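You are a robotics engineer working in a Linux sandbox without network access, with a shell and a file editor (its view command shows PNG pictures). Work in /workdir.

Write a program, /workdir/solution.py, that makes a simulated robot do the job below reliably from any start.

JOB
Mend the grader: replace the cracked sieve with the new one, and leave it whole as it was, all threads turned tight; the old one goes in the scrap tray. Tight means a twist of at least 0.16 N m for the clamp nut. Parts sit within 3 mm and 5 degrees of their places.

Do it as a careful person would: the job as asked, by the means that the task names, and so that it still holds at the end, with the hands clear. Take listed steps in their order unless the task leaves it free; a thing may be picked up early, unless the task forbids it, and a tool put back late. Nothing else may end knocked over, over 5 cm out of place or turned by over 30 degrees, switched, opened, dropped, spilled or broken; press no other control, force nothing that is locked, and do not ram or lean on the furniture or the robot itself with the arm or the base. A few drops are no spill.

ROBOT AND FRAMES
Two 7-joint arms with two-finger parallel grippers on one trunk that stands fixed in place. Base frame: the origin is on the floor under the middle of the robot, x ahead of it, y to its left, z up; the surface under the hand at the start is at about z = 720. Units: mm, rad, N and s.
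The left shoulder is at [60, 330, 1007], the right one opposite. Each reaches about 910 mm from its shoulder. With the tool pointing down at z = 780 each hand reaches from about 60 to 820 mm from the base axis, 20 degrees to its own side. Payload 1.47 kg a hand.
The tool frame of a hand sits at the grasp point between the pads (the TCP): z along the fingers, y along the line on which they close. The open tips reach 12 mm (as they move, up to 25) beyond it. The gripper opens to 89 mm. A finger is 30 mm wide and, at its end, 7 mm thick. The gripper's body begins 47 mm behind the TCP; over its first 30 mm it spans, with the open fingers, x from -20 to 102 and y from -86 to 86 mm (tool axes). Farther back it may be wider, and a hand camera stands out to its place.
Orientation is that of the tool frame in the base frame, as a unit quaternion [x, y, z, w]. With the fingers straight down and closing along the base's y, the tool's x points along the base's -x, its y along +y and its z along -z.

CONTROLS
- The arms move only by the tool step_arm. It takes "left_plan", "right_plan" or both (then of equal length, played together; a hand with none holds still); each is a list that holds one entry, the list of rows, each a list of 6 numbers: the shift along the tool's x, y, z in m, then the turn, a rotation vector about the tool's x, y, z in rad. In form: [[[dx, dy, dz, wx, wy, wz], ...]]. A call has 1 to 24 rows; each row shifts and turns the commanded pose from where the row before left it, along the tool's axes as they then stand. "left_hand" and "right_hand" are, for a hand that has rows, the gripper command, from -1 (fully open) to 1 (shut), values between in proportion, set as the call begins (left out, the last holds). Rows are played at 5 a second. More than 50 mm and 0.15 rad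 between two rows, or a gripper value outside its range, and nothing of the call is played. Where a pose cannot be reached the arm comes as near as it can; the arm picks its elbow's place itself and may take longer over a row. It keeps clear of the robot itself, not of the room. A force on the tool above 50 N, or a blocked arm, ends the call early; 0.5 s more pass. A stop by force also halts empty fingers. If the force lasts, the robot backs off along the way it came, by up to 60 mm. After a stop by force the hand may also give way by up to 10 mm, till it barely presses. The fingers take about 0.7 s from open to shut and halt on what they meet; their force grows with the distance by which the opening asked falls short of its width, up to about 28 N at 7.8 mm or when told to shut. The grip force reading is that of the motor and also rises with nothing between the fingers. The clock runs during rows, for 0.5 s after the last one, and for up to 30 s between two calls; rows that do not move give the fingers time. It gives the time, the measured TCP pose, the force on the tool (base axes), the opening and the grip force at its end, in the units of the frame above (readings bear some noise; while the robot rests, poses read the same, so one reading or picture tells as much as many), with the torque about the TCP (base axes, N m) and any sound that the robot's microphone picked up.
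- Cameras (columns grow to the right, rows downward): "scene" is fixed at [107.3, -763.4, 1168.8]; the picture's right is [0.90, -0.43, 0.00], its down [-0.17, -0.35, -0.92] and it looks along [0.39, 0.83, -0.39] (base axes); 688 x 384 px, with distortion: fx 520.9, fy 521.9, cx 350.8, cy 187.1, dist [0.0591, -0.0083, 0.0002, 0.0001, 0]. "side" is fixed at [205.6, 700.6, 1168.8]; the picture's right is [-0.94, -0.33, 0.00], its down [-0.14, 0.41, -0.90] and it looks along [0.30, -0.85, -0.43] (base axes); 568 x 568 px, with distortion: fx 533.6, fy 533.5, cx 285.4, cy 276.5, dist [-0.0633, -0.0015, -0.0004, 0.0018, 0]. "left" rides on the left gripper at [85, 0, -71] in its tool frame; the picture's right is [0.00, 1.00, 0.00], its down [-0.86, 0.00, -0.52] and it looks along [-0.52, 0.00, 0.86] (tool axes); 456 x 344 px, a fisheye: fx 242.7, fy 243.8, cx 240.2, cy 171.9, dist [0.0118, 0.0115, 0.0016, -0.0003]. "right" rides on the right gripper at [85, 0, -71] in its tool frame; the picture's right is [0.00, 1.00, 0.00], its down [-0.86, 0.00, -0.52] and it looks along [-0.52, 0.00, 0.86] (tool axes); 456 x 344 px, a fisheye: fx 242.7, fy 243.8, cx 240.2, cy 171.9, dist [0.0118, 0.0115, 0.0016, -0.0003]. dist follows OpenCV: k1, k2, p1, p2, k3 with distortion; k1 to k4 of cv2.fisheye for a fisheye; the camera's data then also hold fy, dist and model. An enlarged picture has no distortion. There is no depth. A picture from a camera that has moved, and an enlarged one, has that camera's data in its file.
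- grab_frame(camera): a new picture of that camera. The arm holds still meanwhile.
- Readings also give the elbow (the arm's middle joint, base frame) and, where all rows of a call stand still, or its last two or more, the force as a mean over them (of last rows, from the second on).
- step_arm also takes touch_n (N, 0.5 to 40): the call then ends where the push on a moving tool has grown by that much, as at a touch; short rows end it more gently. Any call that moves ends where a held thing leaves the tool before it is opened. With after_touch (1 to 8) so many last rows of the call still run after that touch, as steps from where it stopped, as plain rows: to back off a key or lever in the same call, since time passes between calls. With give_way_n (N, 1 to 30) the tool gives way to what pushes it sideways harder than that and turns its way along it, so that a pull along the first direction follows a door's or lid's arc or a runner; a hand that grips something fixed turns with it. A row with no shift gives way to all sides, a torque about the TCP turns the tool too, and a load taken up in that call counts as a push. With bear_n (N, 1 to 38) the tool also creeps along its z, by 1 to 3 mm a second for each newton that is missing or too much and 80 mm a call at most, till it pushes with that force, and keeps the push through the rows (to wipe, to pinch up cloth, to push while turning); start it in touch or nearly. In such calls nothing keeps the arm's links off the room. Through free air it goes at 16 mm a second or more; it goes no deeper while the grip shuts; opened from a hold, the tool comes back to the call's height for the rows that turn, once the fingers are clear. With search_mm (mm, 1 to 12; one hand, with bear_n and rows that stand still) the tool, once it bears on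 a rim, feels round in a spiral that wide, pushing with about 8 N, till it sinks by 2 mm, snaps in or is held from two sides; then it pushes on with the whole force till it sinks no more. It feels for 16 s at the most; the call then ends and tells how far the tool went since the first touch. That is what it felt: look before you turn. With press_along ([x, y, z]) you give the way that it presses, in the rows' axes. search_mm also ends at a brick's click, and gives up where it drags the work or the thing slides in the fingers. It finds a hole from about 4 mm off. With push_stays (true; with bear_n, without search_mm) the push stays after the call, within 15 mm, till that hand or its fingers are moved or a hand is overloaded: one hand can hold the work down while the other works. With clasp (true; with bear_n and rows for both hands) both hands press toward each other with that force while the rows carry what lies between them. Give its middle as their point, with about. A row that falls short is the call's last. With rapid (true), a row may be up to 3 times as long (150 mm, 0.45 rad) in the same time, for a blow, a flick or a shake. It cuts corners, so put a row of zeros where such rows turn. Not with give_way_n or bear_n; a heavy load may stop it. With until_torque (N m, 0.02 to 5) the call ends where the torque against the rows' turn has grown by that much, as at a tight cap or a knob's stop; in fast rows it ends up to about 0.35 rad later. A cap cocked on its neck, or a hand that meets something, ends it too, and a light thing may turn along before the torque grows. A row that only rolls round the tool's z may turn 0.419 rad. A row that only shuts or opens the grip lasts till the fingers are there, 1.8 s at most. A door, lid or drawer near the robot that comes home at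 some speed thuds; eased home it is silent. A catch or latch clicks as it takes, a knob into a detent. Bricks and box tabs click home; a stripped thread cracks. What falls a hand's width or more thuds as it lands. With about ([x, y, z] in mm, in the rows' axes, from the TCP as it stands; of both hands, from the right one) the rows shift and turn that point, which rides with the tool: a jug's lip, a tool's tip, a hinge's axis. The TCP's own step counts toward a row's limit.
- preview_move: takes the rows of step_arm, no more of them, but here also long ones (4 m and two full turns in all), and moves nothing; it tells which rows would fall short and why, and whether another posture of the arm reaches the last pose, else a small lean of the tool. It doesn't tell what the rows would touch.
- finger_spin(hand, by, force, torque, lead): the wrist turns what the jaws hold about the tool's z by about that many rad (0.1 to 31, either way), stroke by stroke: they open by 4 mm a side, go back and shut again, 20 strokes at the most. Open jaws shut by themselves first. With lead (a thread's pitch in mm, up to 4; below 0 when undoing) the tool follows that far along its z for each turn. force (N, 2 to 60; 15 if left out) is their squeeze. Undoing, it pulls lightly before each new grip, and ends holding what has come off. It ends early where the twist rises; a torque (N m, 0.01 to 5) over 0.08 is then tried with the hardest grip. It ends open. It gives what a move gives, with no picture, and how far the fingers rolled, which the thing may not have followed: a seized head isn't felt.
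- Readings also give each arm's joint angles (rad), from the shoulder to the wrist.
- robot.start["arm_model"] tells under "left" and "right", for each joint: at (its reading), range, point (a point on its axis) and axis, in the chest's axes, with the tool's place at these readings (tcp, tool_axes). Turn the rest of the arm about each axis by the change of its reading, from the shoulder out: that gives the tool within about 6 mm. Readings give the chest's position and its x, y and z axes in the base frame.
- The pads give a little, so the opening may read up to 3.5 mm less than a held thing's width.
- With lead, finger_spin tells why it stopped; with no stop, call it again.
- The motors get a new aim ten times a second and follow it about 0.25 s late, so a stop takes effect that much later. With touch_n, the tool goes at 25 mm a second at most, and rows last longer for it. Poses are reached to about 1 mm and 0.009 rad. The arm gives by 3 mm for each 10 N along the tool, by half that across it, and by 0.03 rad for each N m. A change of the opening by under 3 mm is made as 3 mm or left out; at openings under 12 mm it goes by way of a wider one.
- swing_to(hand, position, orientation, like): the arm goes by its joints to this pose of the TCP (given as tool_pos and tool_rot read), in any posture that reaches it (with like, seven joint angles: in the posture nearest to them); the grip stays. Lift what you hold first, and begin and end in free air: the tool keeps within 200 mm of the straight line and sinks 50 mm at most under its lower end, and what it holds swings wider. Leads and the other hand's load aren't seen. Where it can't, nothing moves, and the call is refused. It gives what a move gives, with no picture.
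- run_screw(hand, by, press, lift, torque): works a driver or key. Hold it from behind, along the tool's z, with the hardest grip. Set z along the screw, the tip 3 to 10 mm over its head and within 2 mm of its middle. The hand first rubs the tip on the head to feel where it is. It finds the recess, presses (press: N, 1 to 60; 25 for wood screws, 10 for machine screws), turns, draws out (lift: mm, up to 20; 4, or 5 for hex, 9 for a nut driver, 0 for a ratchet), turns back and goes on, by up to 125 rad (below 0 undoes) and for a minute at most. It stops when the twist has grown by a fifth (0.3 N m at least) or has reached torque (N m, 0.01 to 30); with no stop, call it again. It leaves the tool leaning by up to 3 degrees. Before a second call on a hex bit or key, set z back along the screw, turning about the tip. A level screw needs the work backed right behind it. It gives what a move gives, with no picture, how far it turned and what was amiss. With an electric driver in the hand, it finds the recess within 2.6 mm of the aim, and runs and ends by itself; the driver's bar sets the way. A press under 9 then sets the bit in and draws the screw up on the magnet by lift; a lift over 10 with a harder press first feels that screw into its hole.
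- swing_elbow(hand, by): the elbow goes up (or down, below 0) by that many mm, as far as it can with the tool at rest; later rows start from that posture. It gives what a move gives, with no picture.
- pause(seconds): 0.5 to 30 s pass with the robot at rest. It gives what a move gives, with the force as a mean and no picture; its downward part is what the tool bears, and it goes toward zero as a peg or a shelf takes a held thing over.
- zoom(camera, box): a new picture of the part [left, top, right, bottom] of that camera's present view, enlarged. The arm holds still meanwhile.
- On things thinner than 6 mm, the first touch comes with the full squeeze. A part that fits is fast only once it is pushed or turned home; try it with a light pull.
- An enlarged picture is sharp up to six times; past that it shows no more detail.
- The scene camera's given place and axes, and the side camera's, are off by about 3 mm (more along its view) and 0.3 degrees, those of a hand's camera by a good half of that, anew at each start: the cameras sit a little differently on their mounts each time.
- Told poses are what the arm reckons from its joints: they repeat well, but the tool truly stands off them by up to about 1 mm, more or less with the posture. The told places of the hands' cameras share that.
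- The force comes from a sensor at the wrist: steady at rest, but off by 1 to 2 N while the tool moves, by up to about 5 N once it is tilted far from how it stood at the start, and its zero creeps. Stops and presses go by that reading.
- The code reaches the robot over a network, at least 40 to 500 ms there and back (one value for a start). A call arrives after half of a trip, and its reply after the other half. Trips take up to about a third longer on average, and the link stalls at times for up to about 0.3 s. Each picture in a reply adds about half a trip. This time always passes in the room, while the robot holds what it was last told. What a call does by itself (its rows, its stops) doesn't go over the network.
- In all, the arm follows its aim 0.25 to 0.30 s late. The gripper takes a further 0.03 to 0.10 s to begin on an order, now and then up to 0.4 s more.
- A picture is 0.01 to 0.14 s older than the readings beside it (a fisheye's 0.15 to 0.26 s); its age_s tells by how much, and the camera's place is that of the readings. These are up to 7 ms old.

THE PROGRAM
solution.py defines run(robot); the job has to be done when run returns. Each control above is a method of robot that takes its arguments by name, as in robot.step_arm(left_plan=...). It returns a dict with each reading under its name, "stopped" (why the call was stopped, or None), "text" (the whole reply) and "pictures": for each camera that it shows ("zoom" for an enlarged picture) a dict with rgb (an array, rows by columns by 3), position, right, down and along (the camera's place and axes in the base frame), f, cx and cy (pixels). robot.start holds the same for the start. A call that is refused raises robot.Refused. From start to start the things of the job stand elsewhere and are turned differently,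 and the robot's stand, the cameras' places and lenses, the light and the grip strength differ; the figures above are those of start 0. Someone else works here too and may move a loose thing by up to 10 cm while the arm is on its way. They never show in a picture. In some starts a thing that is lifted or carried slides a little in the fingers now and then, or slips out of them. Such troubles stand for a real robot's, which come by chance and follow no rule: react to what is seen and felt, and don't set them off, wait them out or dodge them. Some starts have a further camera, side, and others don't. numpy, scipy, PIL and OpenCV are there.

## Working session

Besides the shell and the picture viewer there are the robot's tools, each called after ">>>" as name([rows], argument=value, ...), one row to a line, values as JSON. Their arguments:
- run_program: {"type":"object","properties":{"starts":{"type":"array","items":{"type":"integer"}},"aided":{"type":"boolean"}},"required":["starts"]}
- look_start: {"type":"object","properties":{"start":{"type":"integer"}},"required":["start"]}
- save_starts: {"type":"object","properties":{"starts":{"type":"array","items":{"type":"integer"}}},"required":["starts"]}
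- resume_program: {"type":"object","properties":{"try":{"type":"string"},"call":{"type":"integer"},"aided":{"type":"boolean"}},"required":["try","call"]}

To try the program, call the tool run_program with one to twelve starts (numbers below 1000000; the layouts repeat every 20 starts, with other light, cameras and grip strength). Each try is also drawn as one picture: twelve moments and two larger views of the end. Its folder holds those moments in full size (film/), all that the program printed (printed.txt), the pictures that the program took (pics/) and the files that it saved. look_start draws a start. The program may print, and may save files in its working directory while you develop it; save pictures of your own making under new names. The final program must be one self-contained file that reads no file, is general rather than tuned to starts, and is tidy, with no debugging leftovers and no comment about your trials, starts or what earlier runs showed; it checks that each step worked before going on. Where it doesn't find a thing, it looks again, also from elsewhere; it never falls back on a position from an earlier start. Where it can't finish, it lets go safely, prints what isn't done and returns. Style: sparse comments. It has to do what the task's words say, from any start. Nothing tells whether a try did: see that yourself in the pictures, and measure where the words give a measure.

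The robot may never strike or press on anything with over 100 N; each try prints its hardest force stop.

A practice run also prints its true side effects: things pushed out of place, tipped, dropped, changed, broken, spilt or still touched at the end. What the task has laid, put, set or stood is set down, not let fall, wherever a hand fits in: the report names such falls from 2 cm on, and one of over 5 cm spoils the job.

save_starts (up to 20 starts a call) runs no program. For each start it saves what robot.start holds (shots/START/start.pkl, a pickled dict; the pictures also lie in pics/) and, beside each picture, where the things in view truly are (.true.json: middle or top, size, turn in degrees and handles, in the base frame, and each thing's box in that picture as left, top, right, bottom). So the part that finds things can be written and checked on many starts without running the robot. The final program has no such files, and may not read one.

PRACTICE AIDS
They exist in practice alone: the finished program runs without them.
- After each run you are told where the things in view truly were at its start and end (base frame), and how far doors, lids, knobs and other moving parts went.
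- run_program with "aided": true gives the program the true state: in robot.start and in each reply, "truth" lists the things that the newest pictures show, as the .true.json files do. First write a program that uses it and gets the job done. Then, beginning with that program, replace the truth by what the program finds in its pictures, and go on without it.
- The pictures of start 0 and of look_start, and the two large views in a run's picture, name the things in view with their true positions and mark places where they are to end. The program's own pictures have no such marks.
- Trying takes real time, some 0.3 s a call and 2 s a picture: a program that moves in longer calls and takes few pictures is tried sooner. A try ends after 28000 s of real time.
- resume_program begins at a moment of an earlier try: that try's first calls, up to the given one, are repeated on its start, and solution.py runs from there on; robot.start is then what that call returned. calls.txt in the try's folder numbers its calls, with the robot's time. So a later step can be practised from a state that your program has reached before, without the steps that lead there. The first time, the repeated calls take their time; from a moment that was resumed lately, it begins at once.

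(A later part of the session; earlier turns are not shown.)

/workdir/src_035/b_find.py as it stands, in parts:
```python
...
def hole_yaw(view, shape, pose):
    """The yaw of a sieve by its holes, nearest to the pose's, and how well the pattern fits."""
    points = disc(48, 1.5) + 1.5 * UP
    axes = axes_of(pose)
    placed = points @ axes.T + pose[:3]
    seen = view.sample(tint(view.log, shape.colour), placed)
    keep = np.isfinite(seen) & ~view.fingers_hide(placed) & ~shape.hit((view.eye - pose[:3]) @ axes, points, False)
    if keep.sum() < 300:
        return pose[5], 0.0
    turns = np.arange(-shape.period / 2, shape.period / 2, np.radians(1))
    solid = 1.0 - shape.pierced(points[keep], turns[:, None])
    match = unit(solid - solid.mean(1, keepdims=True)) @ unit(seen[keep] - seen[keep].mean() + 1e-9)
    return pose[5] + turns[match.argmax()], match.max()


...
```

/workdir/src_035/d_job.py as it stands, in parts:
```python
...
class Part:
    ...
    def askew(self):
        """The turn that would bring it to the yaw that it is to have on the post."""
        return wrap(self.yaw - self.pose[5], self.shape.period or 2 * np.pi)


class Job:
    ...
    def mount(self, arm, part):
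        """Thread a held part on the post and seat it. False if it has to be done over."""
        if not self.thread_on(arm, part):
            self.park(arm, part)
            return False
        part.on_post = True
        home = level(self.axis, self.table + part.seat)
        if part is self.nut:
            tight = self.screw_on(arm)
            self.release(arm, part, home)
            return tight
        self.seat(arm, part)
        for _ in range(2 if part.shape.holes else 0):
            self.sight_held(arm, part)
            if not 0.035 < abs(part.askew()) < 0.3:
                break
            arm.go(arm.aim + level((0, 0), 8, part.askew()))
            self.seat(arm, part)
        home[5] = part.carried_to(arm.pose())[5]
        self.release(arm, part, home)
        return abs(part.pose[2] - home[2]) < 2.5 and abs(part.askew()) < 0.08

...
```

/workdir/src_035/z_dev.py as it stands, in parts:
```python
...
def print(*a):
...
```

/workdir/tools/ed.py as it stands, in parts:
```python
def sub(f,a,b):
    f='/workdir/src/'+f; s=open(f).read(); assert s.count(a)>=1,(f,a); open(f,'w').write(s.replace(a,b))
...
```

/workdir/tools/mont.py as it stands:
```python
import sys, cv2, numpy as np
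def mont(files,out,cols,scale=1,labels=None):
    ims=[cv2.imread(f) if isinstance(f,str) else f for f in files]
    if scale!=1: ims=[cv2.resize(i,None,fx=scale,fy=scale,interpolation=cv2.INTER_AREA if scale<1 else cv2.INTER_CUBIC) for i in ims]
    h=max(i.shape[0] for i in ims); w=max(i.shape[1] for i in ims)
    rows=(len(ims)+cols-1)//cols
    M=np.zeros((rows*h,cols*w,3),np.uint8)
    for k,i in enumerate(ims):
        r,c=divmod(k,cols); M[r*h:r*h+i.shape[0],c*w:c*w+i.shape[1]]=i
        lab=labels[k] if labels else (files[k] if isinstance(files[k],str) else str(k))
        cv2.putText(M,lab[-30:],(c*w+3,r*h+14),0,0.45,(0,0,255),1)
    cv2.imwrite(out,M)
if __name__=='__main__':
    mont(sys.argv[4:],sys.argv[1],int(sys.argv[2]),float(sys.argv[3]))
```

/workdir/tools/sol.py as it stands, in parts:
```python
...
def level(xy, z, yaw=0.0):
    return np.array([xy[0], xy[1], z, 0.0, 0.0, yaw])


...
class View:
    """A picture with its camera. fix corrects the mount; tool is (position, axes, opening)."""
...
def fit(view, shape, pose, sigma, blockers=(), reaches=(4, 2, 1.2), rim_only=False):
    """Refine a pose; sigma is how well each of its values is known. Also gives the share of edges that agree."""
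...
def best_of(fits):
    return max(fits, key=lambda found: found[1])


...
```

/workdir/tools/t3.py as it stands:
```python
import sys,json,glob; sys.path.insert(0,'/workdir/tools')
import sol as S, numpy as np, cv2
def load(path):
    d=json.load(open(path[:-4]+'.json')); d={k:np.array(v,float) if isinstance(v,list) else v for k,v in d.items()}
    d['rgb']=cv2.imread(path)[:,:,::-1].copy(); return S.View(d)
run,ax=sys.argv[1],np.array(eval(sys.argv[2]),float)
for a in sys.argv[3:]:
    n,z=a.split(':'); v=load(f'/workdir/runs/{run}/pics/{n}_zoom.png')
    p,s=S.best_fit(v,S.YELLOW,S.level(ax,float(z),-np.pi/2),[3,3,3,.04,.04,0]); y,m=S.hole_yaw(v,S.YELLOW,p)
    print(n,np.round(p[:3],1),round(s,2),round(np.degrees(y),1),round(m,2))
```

```bash
cd /workdir; cat > tools/t4.py <<'E'
import sys,json,glob,os; sys.path.insert(0,'/workdir/tools')
import sol as S, numpy as np, cv2
from mont import mont
def load(path):
    d=json.load(open(path[:-4]+'.json')); d={k:np.array(v,float) if isinstance(v,list) else v for k,v in d.items()}
    d['rgb']=cv2.imread(path)[:,:,::-1].copy(); return S.View(d)
p0=S.level((586,278),720,np.radians(-119))
for f in sorted(glob.glob('/workdir/runs/035_start1084/pics/*.png')):
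    v=load(f); p,s=S.fit(v,S.TRAY,p0,[5,5,0,0,0,.05],(),(6,3,1.5))
    if s>0.3: print(os.path.basename(f),np.round(p[:2],1),round(np.degrees(p[5]),1),round(s,2))
fs=sorted(glob.glob('/workdir/runs/035_start1084/film/*.png'))
mont(fs,'/workdir/view/a.png',3,0.7)
E
python tools/t4.py
```

```text
000_left.png [584.3 275.1] -119.2 0.4
000_right.png [586.1 274.5] -119.5 0.37
000_scene.png [593.2 275.2] -118.9 0.52
000_side.png [579.2 266.7] -119.4 0.42
005_left.png [587.1 276.7] -119.4 0.39
010_right.png [583.9 276.2] -119.5 0.62
014_zoom.png [589.5 277.1] -118.6 0.35
034_zoom.png [587.5 278.7] -118.9 0.5
036_zoom.png [584.4 279.1] -119.2 0.79
130_zoom.png [584.3 279.4] -119.1 0.83
135_zoom.png [583.8 279.2] -119.5 0.8
148_zoom.png [587.2 280.1] -119.0 0.45
152_zoom.png [583.9 279. ] -118.9 0.62
156_zoom.png [579.8 271.9] -119.6 0.72
180_zoom.png [584.  279.9] -119.5 0.68
185_left.png [589.3 277.3] -119.4 0.44
187_zoom.png [585.9 277.9] -119.3 0.52
194_zoom.png [582.3 276.3] -117.8 0.49
211_zoom.png [584.3 272.2] -119.5 0.37
219_zoom.png [586.3 277.2] -119.9 0.64
237_zoom.png [580.1 277.8] -119.7 0.32
243_zoom.png [580.6 279.3] -119.5 0.73
246_zoom.png [585.9 275.5] -119.6 0.83
252_zoom.png [586.3 277.4] -119.6 0.43
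256_zoom.png [586.9 276.8] -119.9 0.58
260_zoom.png [579.1 277.5] -119.7 0.49
268_zoom.png [579.6 277.3] -119.4 0.63
361_left.png [584.9 277.5] -119.5 0.44
```

View /workdir/view/a.png

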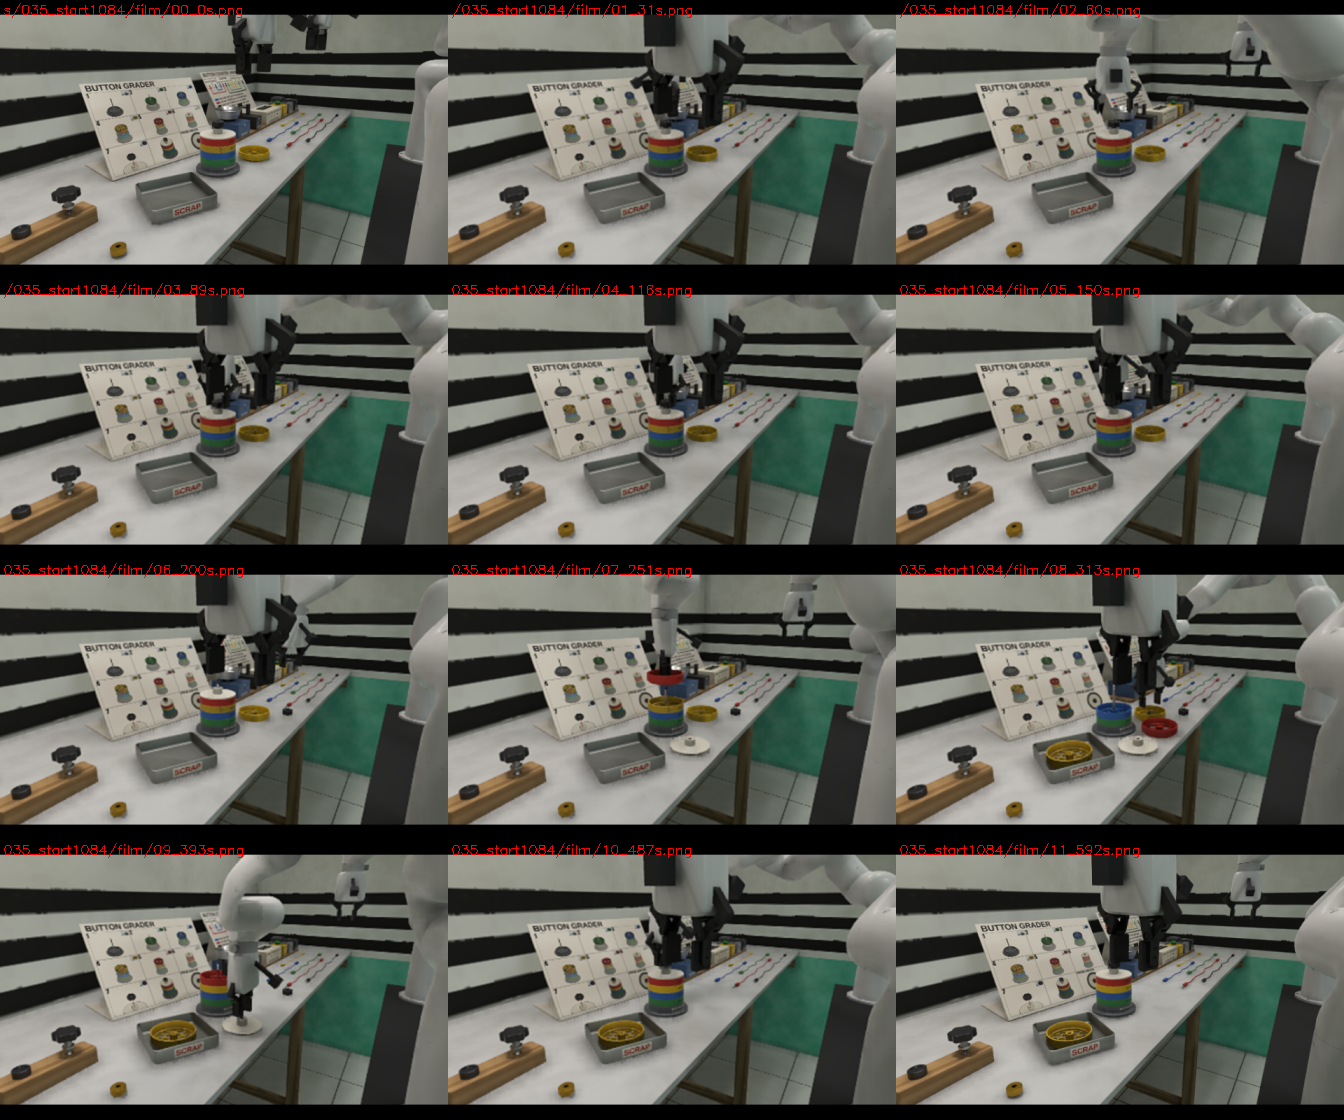

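```bash
cd /workdir; cp solution.py src_035/solution_final.py; cat > tools/e1.py <<'E'
from ed import *
sub('d_job.py','if not 0.035 < abs(part.askew()) < 0.3:','if not 0.025 < abs(part.askew()) < 0.3:')
sub('b_find.py','shape.period / 2, np.radians(1))','shape.period / 2, np.radians(0.5))')
E
cd tools; python e1.py; cd ..; python tools/build.py final; diff src_035/solution_final.py solution.py; time python tools/t3.py 035_start1147 "(507,0)" 190:788 195:788 224:884 230:788 233:788
```

```text
430c430
<     turns = np.arange(-shape.period / 2, shape.period / 2, np.radians(1))
---
>     turns = np.arange(-shape.period / 2, shape.period / 2, np.radians(0.5))
1140c1140
<             if not 0.035 < abs(part.askew()) < 0.3:
---
>             if not 0.025 < abs(part.askew()) < 0.3:
190 [506.6  -1.5 787.6] 1.0 -89.0 0.7
195 [506.8  -1.2 787.9] 0.8 -89.0 0.56
224 [509.1   0.  882.2] 0.8 -88.5 0.68
230 [509.5  -0.8 791. ] 0.78 -87.5 0.64
233 [509.4  -1.1 785.9] 0.97 -86.5 0.79
real	0m1.750s
user	0m2.294s
sys	0m0.141s
```

>>> run_program(starts=[2012,2033,2054,2075,2096,2117,2138,2159,2167,2184,2202,2229])

```text
start 2012: the program ran to its end; ended at 675 s after 308 calls; force stops 0; side effects: none; picture: runs/036_start2012/film.png
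truly, at the start (base frame, mm): green sieve middle [507.0, -100.0, 759.0], turned -90.0 degrees; blue sieve middle [507.0, -100.0, 780.0], turned -90.0 degrees; new sieve middle [518.0, -316.0, 733.0], turned -112.0 degrees; red sieve middle [507.0, -100.0, 822.0], turned -90.0 degrees; grader lid middle [507.0, -100.0, 844.0], turned -90.0 degrees; clamp nut middle [507.0, -100.0, 869.0], turned -90.0 degrees; cracked sieve middle [507.0, -100.0, 801.0], turned -90.0 degrees; scrap tray top [462.0, 112.0, 724.0], turned -72.0 degrees; grader base middle [507.0, -100.0, 795.0], turned -90.0 degrees; red plug middle [394.0, -446.0, 726.0], turned 0.0 degrees; blue plug middle [488.0, -474.0, 726.0], turned 0.0 degrees; scrap tray middle [462.0, 112.0, 737.0], turned -72.0 degrees; black plug middle [347.0, -556.0, 726.0], turned 0.0 degrees; spindle middle [597.0, 325.0, 765.0], turned -90.0 degrees; thumb nut middle [447.0, 330.0, 728.0], turned -90.0 degrees
truly, at the end (base frame, mm): green sieve middle [507.0, -100.0, 759.0], turned -90.0 degrees; blue sieve middle [507.0, -100.0, 780.0], turned -90.0 degrees; new sieve middle [506.0, -100.0, 801.0], turned -91.0 degrees; red sieve middle [507.0, -99.0, 822.0], turned -91.0 degrees; grader lid middle [507.0, -99.0, 844.0], turned -91.0 degrees; clamp nut middle [507.0, -100.0, 868.0], turned 49.0 degrees; cracked sieve middle [464.0, 111.0, 737.0], turned -71.0 degrees; scrap tray top [462.0, 112.0, 724.0], turned -72.0 degrees; red plug middle [394.0, -446.0, 726.0], turned 0.0 degrees; thumb nut middle [447.0, 410.0, 728.0], turned -90.0 degrees; black plug middle [347.0, -556.0, 726.0], turned 0.0 degrees; thumb nut middle [447.0, 330.0, 728.0], turned -90.0 degrees; blue plug middle [488.0, -474.0, 726.0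], turned 0.0 degrees; spindle middle [597.0, 325.0, 765.0], turned -90.0 degrees; cup die middle [597.0, 410.0, 756.0], turned -90.0 degrees; green plug middle [441.0, -647.0, 726.0], turned 0.0 degrees
The grader is mended.

start 2033: the program ran to its end; ended at 618 s after 322 calls; force stops 0; side effects: none; picture: runs/036_start2033/film.png
truly, at the start (base frame, mm): green sieve middle [557.0, 0.0, 759.0], turned -90.0 degrees; blue sieve middle [557.0, 0.0, 780.0], turned -90.0 degrees; new sieve middle [466.0, -209.0, 733.0], turned -142.0 degrees; red sieve middle [557.0, 0.0, 822.0], turned -90.0 degrees; grader lid middle [557.0, 0.0, 844.0], turned -90.0 degrees; clamp nut middle [557.0, 0.0, 869.0], turned -90.0 degrees; cracked sieve middle [557.0, 0.0, 801.0], turned -90.0 degrees; scrap tray top [506.0, 197.0, 724.0], turned -102.0 degrees; scrap tray middle [506.0, 197.0, 737.0], turned -102.0 degrees; red plug middle [444.0, -346.0, 726.0], turned 0.0 degrees; grader base middle [557.0, 0.0, 795.0], turned -90.0 degrees
truly, at the end (base frame, mm): green sieve middle [557.0, 0.0, 759.0], turned -90.0 degrees; blue sieve middle [557.0, 0.0, 780.0], turned -90.0 degrees; new sieve middle [558.0, 0.0, 801.0], turned -86.0 degrees; red sieve middle [558.0, 0.0, 822.0], turned -90.0 degrees; grader lid middle [557.0, 0.0, 844.0], turned -90.0 degrees; clamp nut middle [557.0, 0.0, 868.0], turned -13.0 degrees; cracked sieve middle [509.0, 199.0, 737.0], turned -69.0 degrees; scrap tray top [506.0, 197.0, 724.0], turned -102.0 degrees; black plug middle [397.0, -456.0, 726.0], turned 0.0 degrees; red plug middle [444.0, -346.0, 726.0], turned 0.0 degrees; thumb nut middle [497.0, 430.0, 728.0], turned -90.0 degrees; thumb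 nut middle [497.0, 510.0, 728.0], turned -90.0 degrees; green plug middle [491.0, -547.0, 726.0], turned 0.0 degrees; blue plug middle [538.0, -374.0, 726.0], turned 0.0 degrees; spindle middle [647.0, 425.0, 765.0], turned -90.0 degrees; scrap tray middle [506.0, 197.0, 737.0], turned -102.0 degrees
The grader is mended.

start 2054: the program ran to its end; ended at 614 s after 314 calls; force stops 0; side effects: none; picture: runs/036_start2054/film.png
truly, at the start (base frame, mm): green sieve middle [507.0, -50.0, 759.0], turned -90.0 degrees; blue sieve middle [507.0, -50.0, 780.0], turned -90.0 degrees; new sieve middle [483.0, -259.0, 733.0], turned -73.0 degrees; red sieve middle [507.0, -50.0, 822.0], turned -90.0 degrees; grader lid middle [507.0, -50.0, 844.0], turned -90.0 degrees; clamp nut middle [507.0, -50.0, 869.0], turned -90.0 degrees; cracked sieve middle [507.0, -50.0, 801.0], turned -90.0 degrees; scrap tray top [576.0, 130.0, 724.0], turned -97.0 degrees; scrap tray middle [576.0, 130.0, 737.0], turned -97.0 degrees; spindle middle [597.0, 375.0, 765.0], turned -90.0 degrees; grader base middle [507.0, -50.0, 795.0], turned -90.0 degrees; thumb nut middle [447.0, 380.0, 728.0], turned -90.0 degrees; red plug middle [394.0, -396.0, 726.0], turned 0.0 degrees; die block middle [597.0, 415.0, 738.0], turned -90.0 degrees; thumb nut middle [447.0, 460.0, 728.0], turned -90.0 degrees; blue plug middle [488.0, -424.0, 726.0], turned 0.0 degrees
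truly, at the end (base frame, mm): green sieve middle [507.0, -50.0, 759.0], turned -90.0 degrees; blue sieve middle [507.0, -50.0, 780.0], turned -90.0 degrees; new sieve middle [507.0, -50.0, 801.0], turned -92.0 degrees; red sieve middle [508.0, -50.0, 822.0], turned -89.0 degrees; grader lid middle [507.0, -50.0, 844.0], turned -90.0 degrees; clamp nut middle [507.0, -50.0, 868.0], turned 28.0 degrees; cracked sieve middle [578.0, 132.0, 737.0], turned -70.0 degrees; scrap tray top [576.0, 130.0, 724.0], turned -97.0 degrees; red plug middle [394.0, -396.0, 726.0], turned 0.0 degrees; black plug middle [347.0, -506.0, 726.0], turned 0.0 degrees; thumb nut middle [447.0, 460.0, 728.0], turned -90.0 degrees; thumb nut middle [447.0, 380.0, 728.0], turned -90.0 degrees; blue plug middle [488.0, -424.0, 726.0], turned 0.0 degrees; green plug middle [441.0, -597.0, 726.0], turned 0.0 degrees; spindle middle [597.0, 375.0, 765.0], turned -90.0 degrees; cup die middle [597.0, 460.0, 756.0], turned -90.0 degrees
The grader is mended.

start 2075: the program ran to its end; ended at 602 s after 321 calls; force stops 0; side effects: none; picture: runs/036_start2075/film.png
truly, at the start (base frame, mm): green sieve middle [557.0, -100.0, 759.0], turned -90.0 degrees; blue sieve middle [557.0, -100.0, 780.0], turned -90.0 degrees; new sieve middle [510.0, -298.0, 733.0], turned -124.0 degrees; red sieve middle [557.0, -100.0, 822.0], turned -90.0 degrees; grader lid middle [557.0, -100.0, 844.0], turned -90.0 degrees; clamp nut middle [557.0, -100.0, 869.0], turned -90.0 degrees; cracked sieve middle [557.0, -100.0, 801.0], turned -90.0 degrees; scrap tray top [539.0, 141.0, 724.0], turned -70.0 degrees; scrap tray middle [539.0, 141.0, 737.0], turned -70.0 degrees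; thumb nut middle [497.0, 330.0, 728.0], turned -90.0 degrees; spindle middle [647.0, 325.0, 765.0], turned -90.0 degrees; red plug middle [444.0, -446.0, 726.0], turned 0.0 degrees; grader base middle [557.0, -100.0, 795.0], turned -90.0 degrees; thumb nut middle [497.0, 410.0, 728.0], turned -90.0 degrees; die block middle [647.0, 365.0, 738.0], turned -90.0 degrees; blue plug middle [538.0, -474.0, 726.0], turned 0.0 degrees
truly, at the end (base frame, mm): green sieve middle [557.0, -100.0, 759.0], turned -90.0 degrees; blue sieve middle [557.0, -100.0, 780.0], turned -90.0 degrees; new sieve middle [557.0, -101.0, 801.0], turned -91.0 degrees; red sieve middle [557.0, -100.0, 822.0], turned -90.0 degrees; grader lid middle [558.0, -101.0, 844.0], turned -91.0 degrees; clamp nut middle [557.0, -100.0, 868.0], turned 39.0 degrees; cracked sieve middle [541.0, 142.0, 737.0], turned -99.0 degrees; scrap tray top [539.0, 141.0, 724.0], turned -70.0 degrees; red plug middle [444.0, -446.0, 726.0], turned 0.0 degrees; black plug middle [397.0, -556.0, 726.0], turned 0.0 degrees; thumb nut middle [497.0, 410.0, 728.0], turned -90.0 degrees; thumb nut middle [497.0, 330.0, 728.0], turned -90.0 degrees; blue plug middle [538.0, -474.0, 726.0], turned 0.0 degrees; green plug middle [491.0, -647.0, 726.0], turned 0.0 degrees; spindle middle [647.0, 325.0, 765.0], turned -90.0 degrees; cup die middle [647.0, 410.0, 756.0], turned -90.0 degrees
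The grader is mended.

start 2096: the program ran to its end; ended at 659 s after 324 calls; force stops 0; side effects: none; picture: runs/036_start2096/film.png
truly, at the start (base frame, mm): green sieve middle [507.0, -50.0, 759.0], turned -90.0 degrees; blue sieve middle [507.0, -50.0, 780.0], turned -90.0 degrees; new sieve middle [595.0, -230.0, 733.0], turned 118.0 degrees; red sieve middle [507.0, -50.0, 822.0], turned -90.0 degrees; grader lid middle [507.0, -50.0, 844.0], turned -90.0 degrees; clamp nut middle [507.0, -50.0, 869.0], turned -90.0 degrees; cracked sieve middle [507.0, -50.0, 801.0], turned -90.0 degrees; scrap tray top [519.0, 187.0, 724.0], turned -77.0 degrees; scrap tray middle [519.0, 187.0, 737.0], turned -77.0 degrees; grader base middle [507.0, -50.0, 795.0], turned -90.0 degrees; thumb nut middle [447.0, 380.0, 728.0], turned -90.0 degrees; spindle middle [597.0, 375.0, 765.0], turned -90.0 degrees
truly, at the end (base frame, mm): green sieve middle [507.0, -50.0, 759.0], turned -90.0 degrees; blue sieve middle [507.0, -50.0, 780.0], turned -90.0 degrees; new sieve middle [507.0, -50.0, 801.0], turned -90.0 degrees; red sieve middle [508.0, -50.0, 822.0], turned -91.0 degrees; grader lid middle [507.0, -50.0, 844.0], turned -91.0 degrees; clamp nut middle [507.0, -50.0, 868.0], turned 50.0 degrees; cracked sieve middle [522.0, 187.0, 737.0], turned -89.0 degrees; scrap tray top [519.0, 187.0, 724.0], turned -77.0 degrees; red plug middle [394.0, -396.0, 726.0], turned 0.0 degrees; black plug middle [347.0, -506.0, 726.0], turned 0.0 degrees; thumb nut middle [447.0, 460.0, 728.0], turned -90.0 degrees; thumb nut middle [447.0, 380.0, 728.0], turned -90.0 degrees; blue plug middle [488.0, -424.0, 726.0], turned 0.0 degrees; green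 plug middle [441.0, -596.0, 726.0], turned 0.0 degrees; spindle middle [597.0, 375.0, 765.0], turned -90.0 degrees; cup die middle [597.0, 460.0, 756.0], turned -90.0 degrees
Looking again: the red sieve is not where it was.
The grader is mended.

start 2117: the program ran to its end; ended at 719 s after 324 calls; force stops 0; side effects: none; picture: runs/036_start2117/film.png
truly, at the start (base frame, mm): green sieve middle [607.0, -100.0, 759.0], turned -90.0 degrees; blue sieve middle [607.0, -100.0, 780.0], turned -90.0 degrees; new sieve middle [610.0, -300.0, 733.0], turned -29.0 degrees; red sieve middle [607.0, -100.0, 822.0], turned -90.0 degrees; grader lid middle [607.0, -100.0, 844.0], turned -90.0 degrees; clamp nut middle [607.0, -100.0, 869.0], turned -90.0 degrees; cracked sieve middle [607.0, -100.0, 801.0], turned -90.0 degrees; scrap tray top [560.0, 170.0, 724.0], turned -77.0 degrees; scrap tray middle [560.0, 170.0, 737.0], turned -77.0 degrees; grader base middle [607.0, -100.0, 795.0], turned -90.0 degrees; thumb nut middle [547.0, 330.0, 728.0], turned -90.0 degrees; spindle middle [697.0, 325.0, 765.0], turned -90.0 degrees; red plug middle [494.0, -446.0, 726.0], turned 0.0 degrees
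truly, at the end (base frame, mm): green sieve middle [607.0, -100.0, 759.0], turned -90.0 degrees; blue sieve middle [607.0, -100.0, 780.0], turned -90.0 degrees; new sieve middle [607.0, -100.0, 801.0], turned -90.0 degrees; red sieve middle [607.0, -100.0, 822.0], turned -90.0 degrees; grader lid middle [607.0, -100.0, 844.0], turned -90.0 degrees; clamp nut middle [607.0, -100.0, 868.0], turned 45.0 degrees; cracked sieve middle [563.0, 170.0, 737.0], turned 7.0 degrees; scrap tray top [560.0, 170.0, 724.0], turned -77.0 degrees; red plug middle [494.0, -446.0, 726.0], turned 0.0 degrees; black plug middle [447.0, -556.0, 726.0], turned 0.0 degrees; thumb nut middle [547.0, 410.0, 728.0], turned -90.0 degrees; thumb nut middle [547.0, 330.0, 728.0], turned -90.0 degrees; blue plug middle [588.0, -474.0, 726.0], turned 0.0 degrees; green plug middle [541.0, -647.0, 726.0], turned 0.0 degrees; spindle middle [697.0, 325.0, 765.0], turned -90.0 degrees; cup die middle [697.0, 410.0, 756.0], turned -90.0 degrees
The grader is mended.

start 2138: the program ran to its end; ended at 678 s after 316 calls; force stops 0; side effects: none; picture: runs/036_start2138/film.png
truly, at the start (base frame, mm): green sieve middle [557.0, -50.0, 759.0], turned -90.0 degrees; blue sieve middle [557.0, -50.0, 780.0], turned -90.0 degrees; new sieve middle [542.0, -239.0, 733.0], turned -141.0 degrees; red sieve middle [557.0, -50.0, 822.0], turned -90.0 degrees; grader lid middle [557.0, -50.0, 844.0], turned -90.0 degrees; clamp nut middle [557.0, -50.0, 869.0], turned -90.0 degrees; cracked sieve middle [557.0, -50.0, 801.0], turned -90.0 degrees; scrap tray top [634.0, 168.0, 724.0], turned -100.0 degrees; grader base middle [557.0, -50.0, 795.0], turned -90.0 degrees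; red plug middle [444.0, -396.0, 726.0], turned 0.0 degrees; scrap tray middle [634.0, 168.0, 737.0], turned -100.0 degrees; blue plug middle [538.0, -424.0, 726.0], turned 0.0 degrees
truly, at the end (base frame, mm): green sieve middle [540.0, -60.0, 759.0], turned -85.0 degrees; blue sieve middle [539.0, -59.0, 780.0], turned -85.0 degrees; new sieve middle [540.0, -59.0, 801.0], turned -92.0 degrees; red sieve middle [540.0, -60.0, 822.0], turned -64.0 degrees; grader lid middle [539.0, -60.0, 844.0], turned -94.0 degrees; clamp nut middle [540.0, -60.0, 868.0], turned 55.0 degrees; cracked sieve middle [637.0, 170.0, 737.0], turned -78.0 degrees; scrap tray top [634.0, 168.0, 724.0], turned -100.0 degrees; black plug middle [397.0, -506.0, 726.0], turned 0.0 degrees; red plug middle [444.0, -396.0, 726.0], turned 0.0 degrees; thumb nut middle [497.0, 460.0, 728.0], turned -90.0 degrees; thumb nut middle [497.0, 380.0, 728.0], turned -90.0 degrees; blue plug middle [538.0, -424.0, 726.0], turned 0.0 degrees; green plug middle [491.0, -597.0, 726.0], turned 0.0 degrees; spindle middle [647.0, 375.0, 765.0], turned -90.0 degrees; cup die middle [647.0, 460.0, 756.0], turned -90.0 degrees
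The grader is mended.

start 2159: the program ran to its end; ended at 649 s after 321 calls; force stops 0; side effects: none; picture: runs/036_start2159/film.png
truly, at the start (base frame, mm): green sieve middle [507.0, -50.0, 759.0], turned -90.0 degrees; blue sieve middle [507.0, -50.0, 780.0], turned -90.0 degrees; new sieve middle [440.0, -228.0, 733.0], turned 122.0 degrees; red sieve middle [507.0, -50.0, 822.0], turned -90.0 degrees; grader lid middle [507.0, -50.0, 844.0], turned -90.0 degrees; clamp nut middle [507.0, -50.0, 869.0], turned -90.0 degrees; cracked sieve middle [507.0, -50.0, 801.0], turned -90.0 degrees; scrap tray top [427.0, 127.0, 724.0], turned -94.0 degrees; red plug middle [394.0, -396.0, 726.0], turned 0.0 degrees; blue plug middle [488.0, -424.0, 726.0], turned 0.0 degrees; scrap tray middle [427.0, 127.0, 737.0], turned -94.0 degrees; grader base middle [507.0, -50.0, 795.0], turned -90.0 degrees; spindle middle [597.0, 375.0, 765.0], turned -90.0 degrees; thumb nut middle [447.0, 380.0, 728.0], turned -90.0 degrees; black plug middle [347.0, -506.0, 726.0], turned 0.0 degrees; leaflet middle [759.0, -57.0, 853.0], turned -79.0 degrees
truly, at the end (base frame, mm): green sieve middle [507.0, -50.0, 759.0], turned -90.0 degrees; blue sieve middle [507.0, -50.0, 780.0], turned -90.0 degrees; new sieve middle [507.0, -50.0, 801.0], turned -92.0 degrees; red sieve middle [507.0, -50.0, 822.0], turned -90.0 degrees; grader lid middle [506.0, -50.0, 844.0], turned -92.0 degrees; clamp nut middle [507.0, -50.0, 868.0], turned 50.0 degrees; cracked sieve middle [429.0, 128.0, 737.0], turned -79.0 degrees; scrap tray top [427.0, 127.0, 724.0], turned -94.0 degrees; red plug middle [394.0, -396.0, 726.0], turned 0.0 degrees; black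 plug middle [347.0, -506.0, 726.0], turned 0.0 degrees; thumb nut middle [447.0, 460.0, 728.0], turned -90.0 degrees; thumb nut middle [447.0, 380.0, 728.0], turned -90.0 degrees; blue plug middle [488.0, -424.0, 726.0], turned 0.0 degrees; green plug middle [441.0, -597.0, 726.0], turned 0.0 degrees; spindle middle [597.0, 375.0, 765.0], turned -90.0 degrees; cup die middle [597.0, 460.0, 756.0], turned -90.0 degrees
The grader is mended.

start 2167: the program ran to its end; ended at 644 s after 320 calls; force stops 0; side effects: none; picture: runs/036_start2167/film.png
truly, at the start (base frame, mm): green sieve middle [507.0, 0.0, 759.0], turned -90.0 degrees; blue sieve middle [507.0, 0.0, 780.0], turned -90.0 degrees; new sieve middle [543.0, -207.0, 733.0], turned -109.0 degrees; red sieve middle [507.0, 0.0, 822.0], turned -90.0 degrees; grader lid middle [507.0, 0.0, 844.0], turned -90.0 degrees; clamp nut middle [507.0, 0.0, 869.0], turned -90.0 degrees; cracked sieve middle [507.0, 0.0, 801.0], turned -90.0 degrees; scrap tray top [619.0, 234.0, 724.0], turned -72.0 degrees; grader base middle [507.0, 0.0, 795.0], turned -90.0 degrees; scrap tray middle [619.0, 234.0, 737.0], turned -72.0 degrees; red plug middle [394.0, -346.0, 726.0], turned 0.0 degrees; blue plug middle [488.0, -374.0, 726.0], turned 0.0 degrees; spindle middle [597.0, 425.0, 765.0], turned -90.0 degrees; thumb nut middle [447.0, 430.0, 728.0], turned -90.0 degrees; black plug middle [347.0, -456.0, 726.0], turned 0.0 degrees
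truly, at the end (base frame, mm): green sieve middle [507.0, 0.0, 759.0], turned -90.0 degrees; blue sieve middle [507.0, 0.0, 780.0], turned -90.0 degrees; new sieve middle [506.0, 0.0, 801.0], turned -87.0 degrees; red sieve middle [506.0, 0.0, 822.0], turned -89.0 degrees; grader lid middle [506.0, 0.0, 844.0], turned -93.0 degrees; clamp nut middle [507.0, 0.0, 868.0], turned 30.0 degrees; cracked sieve middle [620.0, 237.0, 737.0], turned -55.0 degrees; scrap tray top [619.0, 234.0, 724.0], turned -72.0 degrees; black plug middle [347.0, -456.0, 726.0], turned 0.0 degrees; red plug middle [394.0, -346.0, 726.0], turned 0.0 degrees; thumb nut middle [447.0, 430.0, 728.0], turned -90.0 degrees; thumb nut middle [447.0, 510.0, 728.0], turned -90.0 degrees; green plug middle [441.0, -547.0, 726.0], turned 0.0 degrees; blue plug middle [488.0, -374.0, 726.0], turned 0.0 degrees; spindle middle [597.0, 425.0, 765.0], turned -90.0 degrees; cup die middle [597.0, 510.0, 756.0], turned -90.0 degrees
The grader is mended.

start 2184: the program ran to its end; ended at 673 s after 322 calls; force stops 0; side effects: none; picture: runs/036_start2184/film.png
truly, at the start (base frame, mm): green sieve middle [607.0, 50.0, 759.0], turned -90.0 degrees; blue sieve middle [607.0, 50.0, 780.0], turned -90.0 degrees; new sieve middle [560.0, -116.0, 733.0], turned 122.0 degrees; red sieve middle [607.0, 50.0, 822.0], turned -90.0 degrees; grader lid middle [607.0, 50.0, 844.0], turned -90.0 degrees; clamp nut middle [607.0, 50.0, 869.0], turned -90.0 degrees; cracked sieve middle [607.0, 50.0, 801.0], turned -90.0 degrees; scrap tray top [586.0, 278.0, 724.0], turned -119.0 degrees; scrap tray middle [586.0, 278.0, 737.0], turned -119.0 degrees
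truly, at the end (base frame, mm): green sieve middle [608.0, 50.0, 759.0], turned -90.0 degrees; blue sieve middle [608.0, 51.0, 780.0], turned -90.0 degrees; new sieve middle [608.0, 50.0, 801.0], turned -87.0 degrees; red sieve middle [608.0, 50.0, 822.0], turned -90.0 degrees; grader lid middle [607.0, 49.0, 844.0], turned -89.0 degrees; clamp nut middle [608.0, 50.0, 868.0], turned 49.0 degrees; cracked sieve middle [588.0, 281.0, 737.0], turned -72.0 degrees; scrap tray top [586.0, 278.0, 724.0], turned -119.0 degrees; black plug middle [447.0, -406.0, 726.0], turned 0.0 degrees; red plug middle [494.0, -296.0, 726.0], turned 0.0 degrees; thumb nut middle [547.0, 480.0, 728.0], turned -90.0 degrees; green plug middle [541.0, -497.0, 726.0], turned 0.0 degrees; thumb nut middle [547.0, 560.0, 728.0], turned -90.0 degrees; blue plug middle [588.0, -324.0, 726.0], turned 0.0 degrees; scrap tray middle [586.0, 278.0, 737.0], turned -119.0 degrees; spindle middle [697.0, 475.0, 765.0], turned -90.0 degrees
The grader is mended.

start 2202: the program ran to its end; ended at 639 s after 311 calls; force stops 0; side effects: none; picture: runs/036_start2202/film.png
truly, at the start (base frame, mm): green sieve middle [557.0, -100.0, 759.0], turned -90.0 degrees; blue sieve middle [557.0, -100.0, 780.0], turned -90.0 degrees; new sieve middle [539.0, -283.0, 733.0], turned 38.0 degrees; red sieve middle [557.0, -100.0, 822.0], turned -90.0 degrees; grader lid middle [557.0, -100.0, 844.0], turned -90.0 degrees; clamp nut middle [557.0, -100.0, 869.0], turned -90.0 degrees; cracked sieve middle [557.0, -100.0, 801.0], turned -90.0 degrees; scrap tray top [594.0, 114.0, 724.0], turned -55.0 degrees; grader base middle [557.0, -100.0, 795.0], turned -90.0 degrees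; red plug middle [444.0, -446.0, 726.0], turned 0.0 degrees; scrap tray middle [594.0, 114.0, 737.0], turned -55.0 degrees; blue plug middle [538.0, -474.0, 726.0], turned 0.0 degrees; thumb nut middle [497.0, 330.0, 728.0], turned -90.0 degrees
truly, at the end (base frame, mm): green sieve middle [557.0, -100.0, 759.0], turned -90.0 degrees; blue sieve middle [557.0, -100.0, 780.0], turned -90.0 degrees; new sieve middle [558.0, -100.0, 801.0], turned -92.0 degrees; red sieve middle [557.0, -99.0, 822.0], turned -90.0 degrees; grader lid middle [558.0, -99.0, 844.0], turned -91.0 degrees; clamp nut middle [557.0, -100.0, 868.0], turned 42.0 degrees; cracked sieve middle [598.0, 116.0, 737.0], turned -72.0 degrees; scrap tray top [594.0, 114.0, 724.0], turned -55.0 degrees; red plug middle [444.0, -446.0, 726.0], turned 0.0 degrees; black plug middle [397.0, -556.0, 726.0], turned 0.0 degrees; thumb nut middle [497.0, 410.0, 728.0], turned -90.0 degrees; thumb nut middle [497.0, 330.0, 728.0], turned -90.0 degrees; blue plug middle [538.0, -474.0, 726.0], turned 0.0 degrees; green plug middle [491.0, -647.0, 726.0], turned 0.0 degrees; spindle middle [647.0, 325.0, 765.0], turned -90.0 degrees; cup die middle [647.0, 410.0, 756.0], turned -90.0 degrees
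The grader is mended.

start 2229: the program ran to its end; ended at 608 s after 326 calls; force stops 0; side effects: none; picture: runs/036_start2229/film.png
truly, at the start (base frame, mm): green sieve middle [607.0, -50.0, 759.0], turned -90.0 degrees; blue sieve middle [607.0, -50.0, 780.0], turned -90.0 degrees; new sieve middle [528.0, -236.0, 733.0], turned -33.0 degrees; red sieve middle [607.0, -50.0, 822.0], turned -90.0 degrees; grader lid middle [607.0, -50.0, 844.0], turned -90.0 degrees; clamp nut middle [607.0, -50.0, 869.0], turned -90.0 degrees; cracked sieve middle [607.0, -50.0, 801.0], turned -90.0 degrees; scrap tray top [654.0, 194.0, 724.0], turned -53.0 degrees; red plug middle [494.0, -396.0, 726.0], turned 0.0 degrees; grader base middle [607.0, -50.0, 795.0], turned -90.0 degrees; blue plug middle [588.0, -424.0, 726.0], turned 0.0 degrees; black plug middle [447.0, -506.0, 726.0], turned 0.0 degrees
truly, at the end (base frame, mm): green sieve middle [607.0, -50.0, 759.0], turned -90.0 degrees; blue sieve middle [607.0, -50.0, 780.0], turned -90.0 degrees; new sieve middle [607.0, -50.0, 801.0], turned -90.0 degrees; red sieve middle [608.0, -50.0, 822.0], turned -90.0 degrees; grader lid middle [607.0, -50.0, 844.0], turned -91.0 degrees; clamp nut middle [607.0, -50.0, 868.0], turned 51.0 degrees; cracked sieve middle [657.0, 195.0, 737.0], turned -74.0 degrees; scrap tray top [654.0, 194.0, 724.0], turned -53.0 degrees; black plug middle [447.0, -506.0, 726.0], turned 0.0 degrees; red plug middle [494.0, -396.0, 726.0], turned 0.0 degrees; thumb nut middle [547.0, 460.0, 728.0], turned -90.0 degrees; thumb nut middle [547.0, 380.0, 728.0], turned -90.0 degrees; blue plug middle [588.0, -424.0, 726.0], turned 0.0 degrees; green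 plug middle [541.0, -597.0, 726.0], turned 0.0 degrees; spindle middle [697.0, 375.0, 765.0], turned -90.0 degrees; cup die middle [697.0, 460.0, 756.0], turned -90.0 degrees
Looking again: the new sieve has left the fingers.
The grader is mended.
```

```bash
cd /workdir; rm -rf src_036; cp -r src src_036; cp solution.py src_036/solution_final.py; cat > tools/t5.py <<'E'
import sys,json,glob,os; sys.path.insert(0,'/workdir/tools')
import sol as S, numpy as np, cv2
from mont import mont
def load(path):
    d=json.load(open(path[:-4]+'.json')); d={k:np.array(v,float) if isinstance(v,list) else v for k,v in d.items()}
    d['rgb']=cv2.imread(path)[:,:,::-1].copy(); return S.View(d)
run=sys.argv[1]; P=eval(sys.argv[2])
for f in sorted(glob.glob(f'/workdir/runs/{run}/pics/*_zoom.png')):
    v=load(f); best=S.best_of(S.fit(v,S.BASE,S.level(p,720),[5,5,0,0,0,0],[(S.COLUMN,S.level(p,720))],(6,3,1.5)) for p in P)
    print(os.path.basename(f)[:3],np.round(best[0][:2],1) if best[1]>0.45 else '-',end='; ')
E
python tools/t5.py 036_start2138 "[(557,-50),(548,-55),(540,-60)]"
```

```text
017 [557.4 -50.4]; 020 [556.4 -49.6]; 023 [557.7 -49. ]; 036 [559.4 -52. ]; 039 [557.2 -49.1]; 041 [555.5 -51.9]; 048 [555.9 -52.3]; 054 [555.6 -52.2]; 123 -; 129 -; 133 [555.5 -51.8]; 137 [555.7 -51.9]; 144 [539.4 -62.2]; 151 [539.7 -61.2]; 155 [537.9 -61.5]; 157 [538.5 -61.8]; 161 [538.6 -61.6]; 169 -; 176 -; 182 [540.5 -58.6]; 186 [540.6 -58.5]; 194 -; 201 -; 207 -; 212 -; 216 [539.  -62.5]; 222 [539.3 -62.3]; 225 [539.2 -62.4]; 230 -; 234 -; 239 [538. -62.]; 241 [538.3 -61.6]; 246 [538.6 -61.6]; 250 [538.4 -61.5]; 255 [564.5 -47.9]; 259 [539.5 -61.8]; 263 [538.3 -61.8]; 273 [538.4 -61.6]; 278 -; 283 -; 287 [538.5 -61.6]; 360 [539.7 -59.1]; 
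```

View /workdir/runs/036_start2138/film.png

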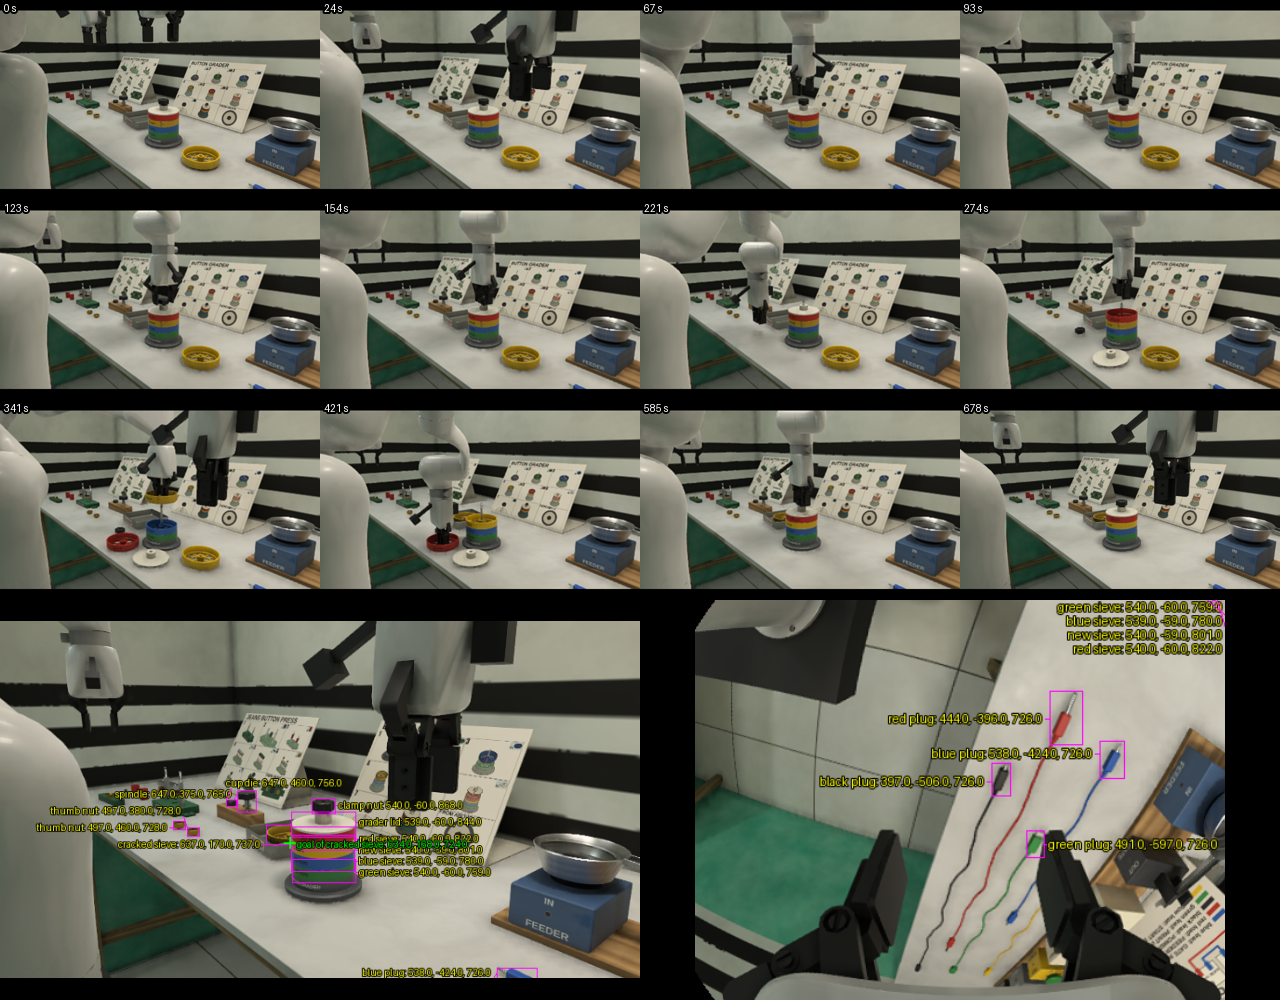

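```bash
cd /workdir; python - <<'E'
import sys; sys.path.insert(0,'tools')
from mont import mont
import cv2
fs=[('2138',n+'_zoom') for n in ('133','137','144','151','155','157','161','182')]
ims=[];L=[]
for s,n in fs:
    i=cv2.imread(f'runs/036_start{s}/pics/{n}.png'); k=340/max(i.shape); ims.append(cv2.resize(i,None,fx=k,fy=k,interpolation=cv2.INTER_AREA)); L.append(s+' '+n)
mont(ims,'view/a.png',4,1,L)
E
sed -n 126,160p runs/036_start2138/calls.txt | tr '\n' ';'; echo; awk '/take \[.*lid/{f=1} f' runs/034_start418/log.txt | head -24 | cut -c1-200
```

```text
126 279.3 s step_arm;127 283.0 s step_arm;128 285.2 s step_arm;129 285.6 s zoom;130 287.4 s step_arm;131 289.2 s step_arm;132 292.8 s step_arm;133 294.7 s step_arm;134 297.5 s step_arm;135 300.1 s step_arm;136 300.5 s zoom;137 302.2 s step_arm;138 304.5 s step_arm;139 307.6 s step_arm;140 308.9 s step_arm;141 310.8 s step_arm;142 311.1 s zoom;143 313.7 s step_arm;144 317.7 s step_arm;145 322.0 s step_arm;146 323.4 s step_arm;147 323.8 s zoom;148 325.8 s step_arm;149 329.9 s step_arm;150 332.0 s step_arm;151 332.4 s zoom;152 334.4 s step_arm;153 336.3 s step_arm;154 340.6 s step_arm;155 344.2 s step_arm;156 344.6 s grab_frame;157 347.9 s step_arm;158 348.2 s zoom;159 350.3 s step_arm;160 352.8 s step_arm;
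== #101 t213.7 take ['right', 'lid', False]
   #102 t216.5 l 8r {} p[477.1, 153.3, 919.8] F[-0.2, -0.2, -0.3] T-0.01 o60.0 j-2.234  
   #103 t219.6 l 12r {} p[330.8, 431.5, 999.2] F[0.0, -0.2, -0.3] T-0.01 o60.0 j-2.251  
   #104 t223.3 r 15r {} p[557.6, -50.1, 907.5] F[0.2, 0.3, 0.1] T0.0 o88.8 j-2.124  
   #105 t224.4 r 1r {'right_hand': -0.3063063063063063} p[557.6, -50.3, 907.3] F[0.1, 0.2, -0.2] T0.0 o58.0 j-2.124  
 #106 fit BASE [556.97 -49.59 719.92 | 0.0 0.0 0.0] -> [556.86 -49.32 719.92 | 0.0 -0.0 0.0] share 0.96
 #106 best_fit LID [556.86 -49.32 829.92 | 0.0 0.0 0.0] -> [556.58 -48.93 829.85 | 0.2 0.1 -0.0] share 0.93
   #107 t226.1 r 3r {} p[556.5, -49.8, 907.9] F[0.2, 0.4, -0.2] T0.0 o58.0 j-2.126  
   #108 t228.2 r 7r {'touch_n': 4} p[557.5, -49.4, 872.8] F[0.1, 0.2, -0.3] T0.0 o58.0 j-2.112  
   #109 t230.2 r 6r {'touch_n': 3} p[557.3, -49.6, 865.7] F[-0.3, 0.6, -0.2] T0.0 o58.0 j-2.108  
 #110 fit BASE [556.86 -49.32 719.92 | 0.0 0.0 0.0] -> [556.76 -49.66 719.92 | 0.0 -0.0 -0.0] share 1.00
 #110 best_fit LID [556.76 -49.66 829.92 | 0.0 0.0 -0.0] -> [556.46 -49.29 830.18 | 0.2 0.0 -0.0] share 0.93
   #111 t231.8 r 1r {'right_hand': 1.0} p[557.3, -49.7, 865.9] F[-0.2, 0.8, -0.3] T0.0 o29.1 j-2.108  
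   #112 t233.5 r 5r {'touch_n': 5.5} p[557.3, -50.0, 872.4] F[0.2, 0.3, -1.0] T0.0 o29.1 j-2.112  
   #113 t236.1 r 9r {'touch_n': 5.5} p[557.3, -49.4, 914.1] F[0.1, 0.4, -1.1] T0.0 o29.1 j-2.128  
== #113 t236.1 park ['right', 'lid']
   #114 t238.6 r 9r {} p[431.1, -121.5, 919.7] F[0.4, 0.5, -0.8] T0.01 o29.1 j-2.651  
   #115 t240.9 r 8r {} p[430.0, -121.9, 800.7] F[0.2, 0.4, -0.8] T0.0 o29.1 j-2.529  
 #116 best_fit LID [429.16 -121.69 764.98 | 0.3 -0.0 21.1] -> [429.48 -121.31 764.87 | 0.1 -0.2 21.1] share 0.91
   #117 t242.6 r 3r {} p[431.2, -122.3, 800.7] F[0.1, 0.3, -0.8] T0.0 o29.1 j-2.531  
   #118 t244.8 r 7r {'touch_n': 4} p[431.0, -122.7, 765.7] F[0.1, 0.2, -0.7] T0.0 o29.1 j-2.466  
   #119 t247.9 r 16r {'touch_n': 3} p[431.4, -122.4, 755.8] F[-0.2, 0.5, 0.0] T0.0 o28.8 j-2.443 STOP 
   #120 t249.1 r 1r {'right_hand': -0.12612612612612617} p[431.4, -122.4, 755.8] F[-0.1, 0.3, -0.4] T0.0 o50.0 j-2.443  
   #121 t250.8 r 5r {} p[430.8, -122.0, 790.5] F[0.0, 0.3, -0.4] T0.0 o50.0 j-2.508  
```

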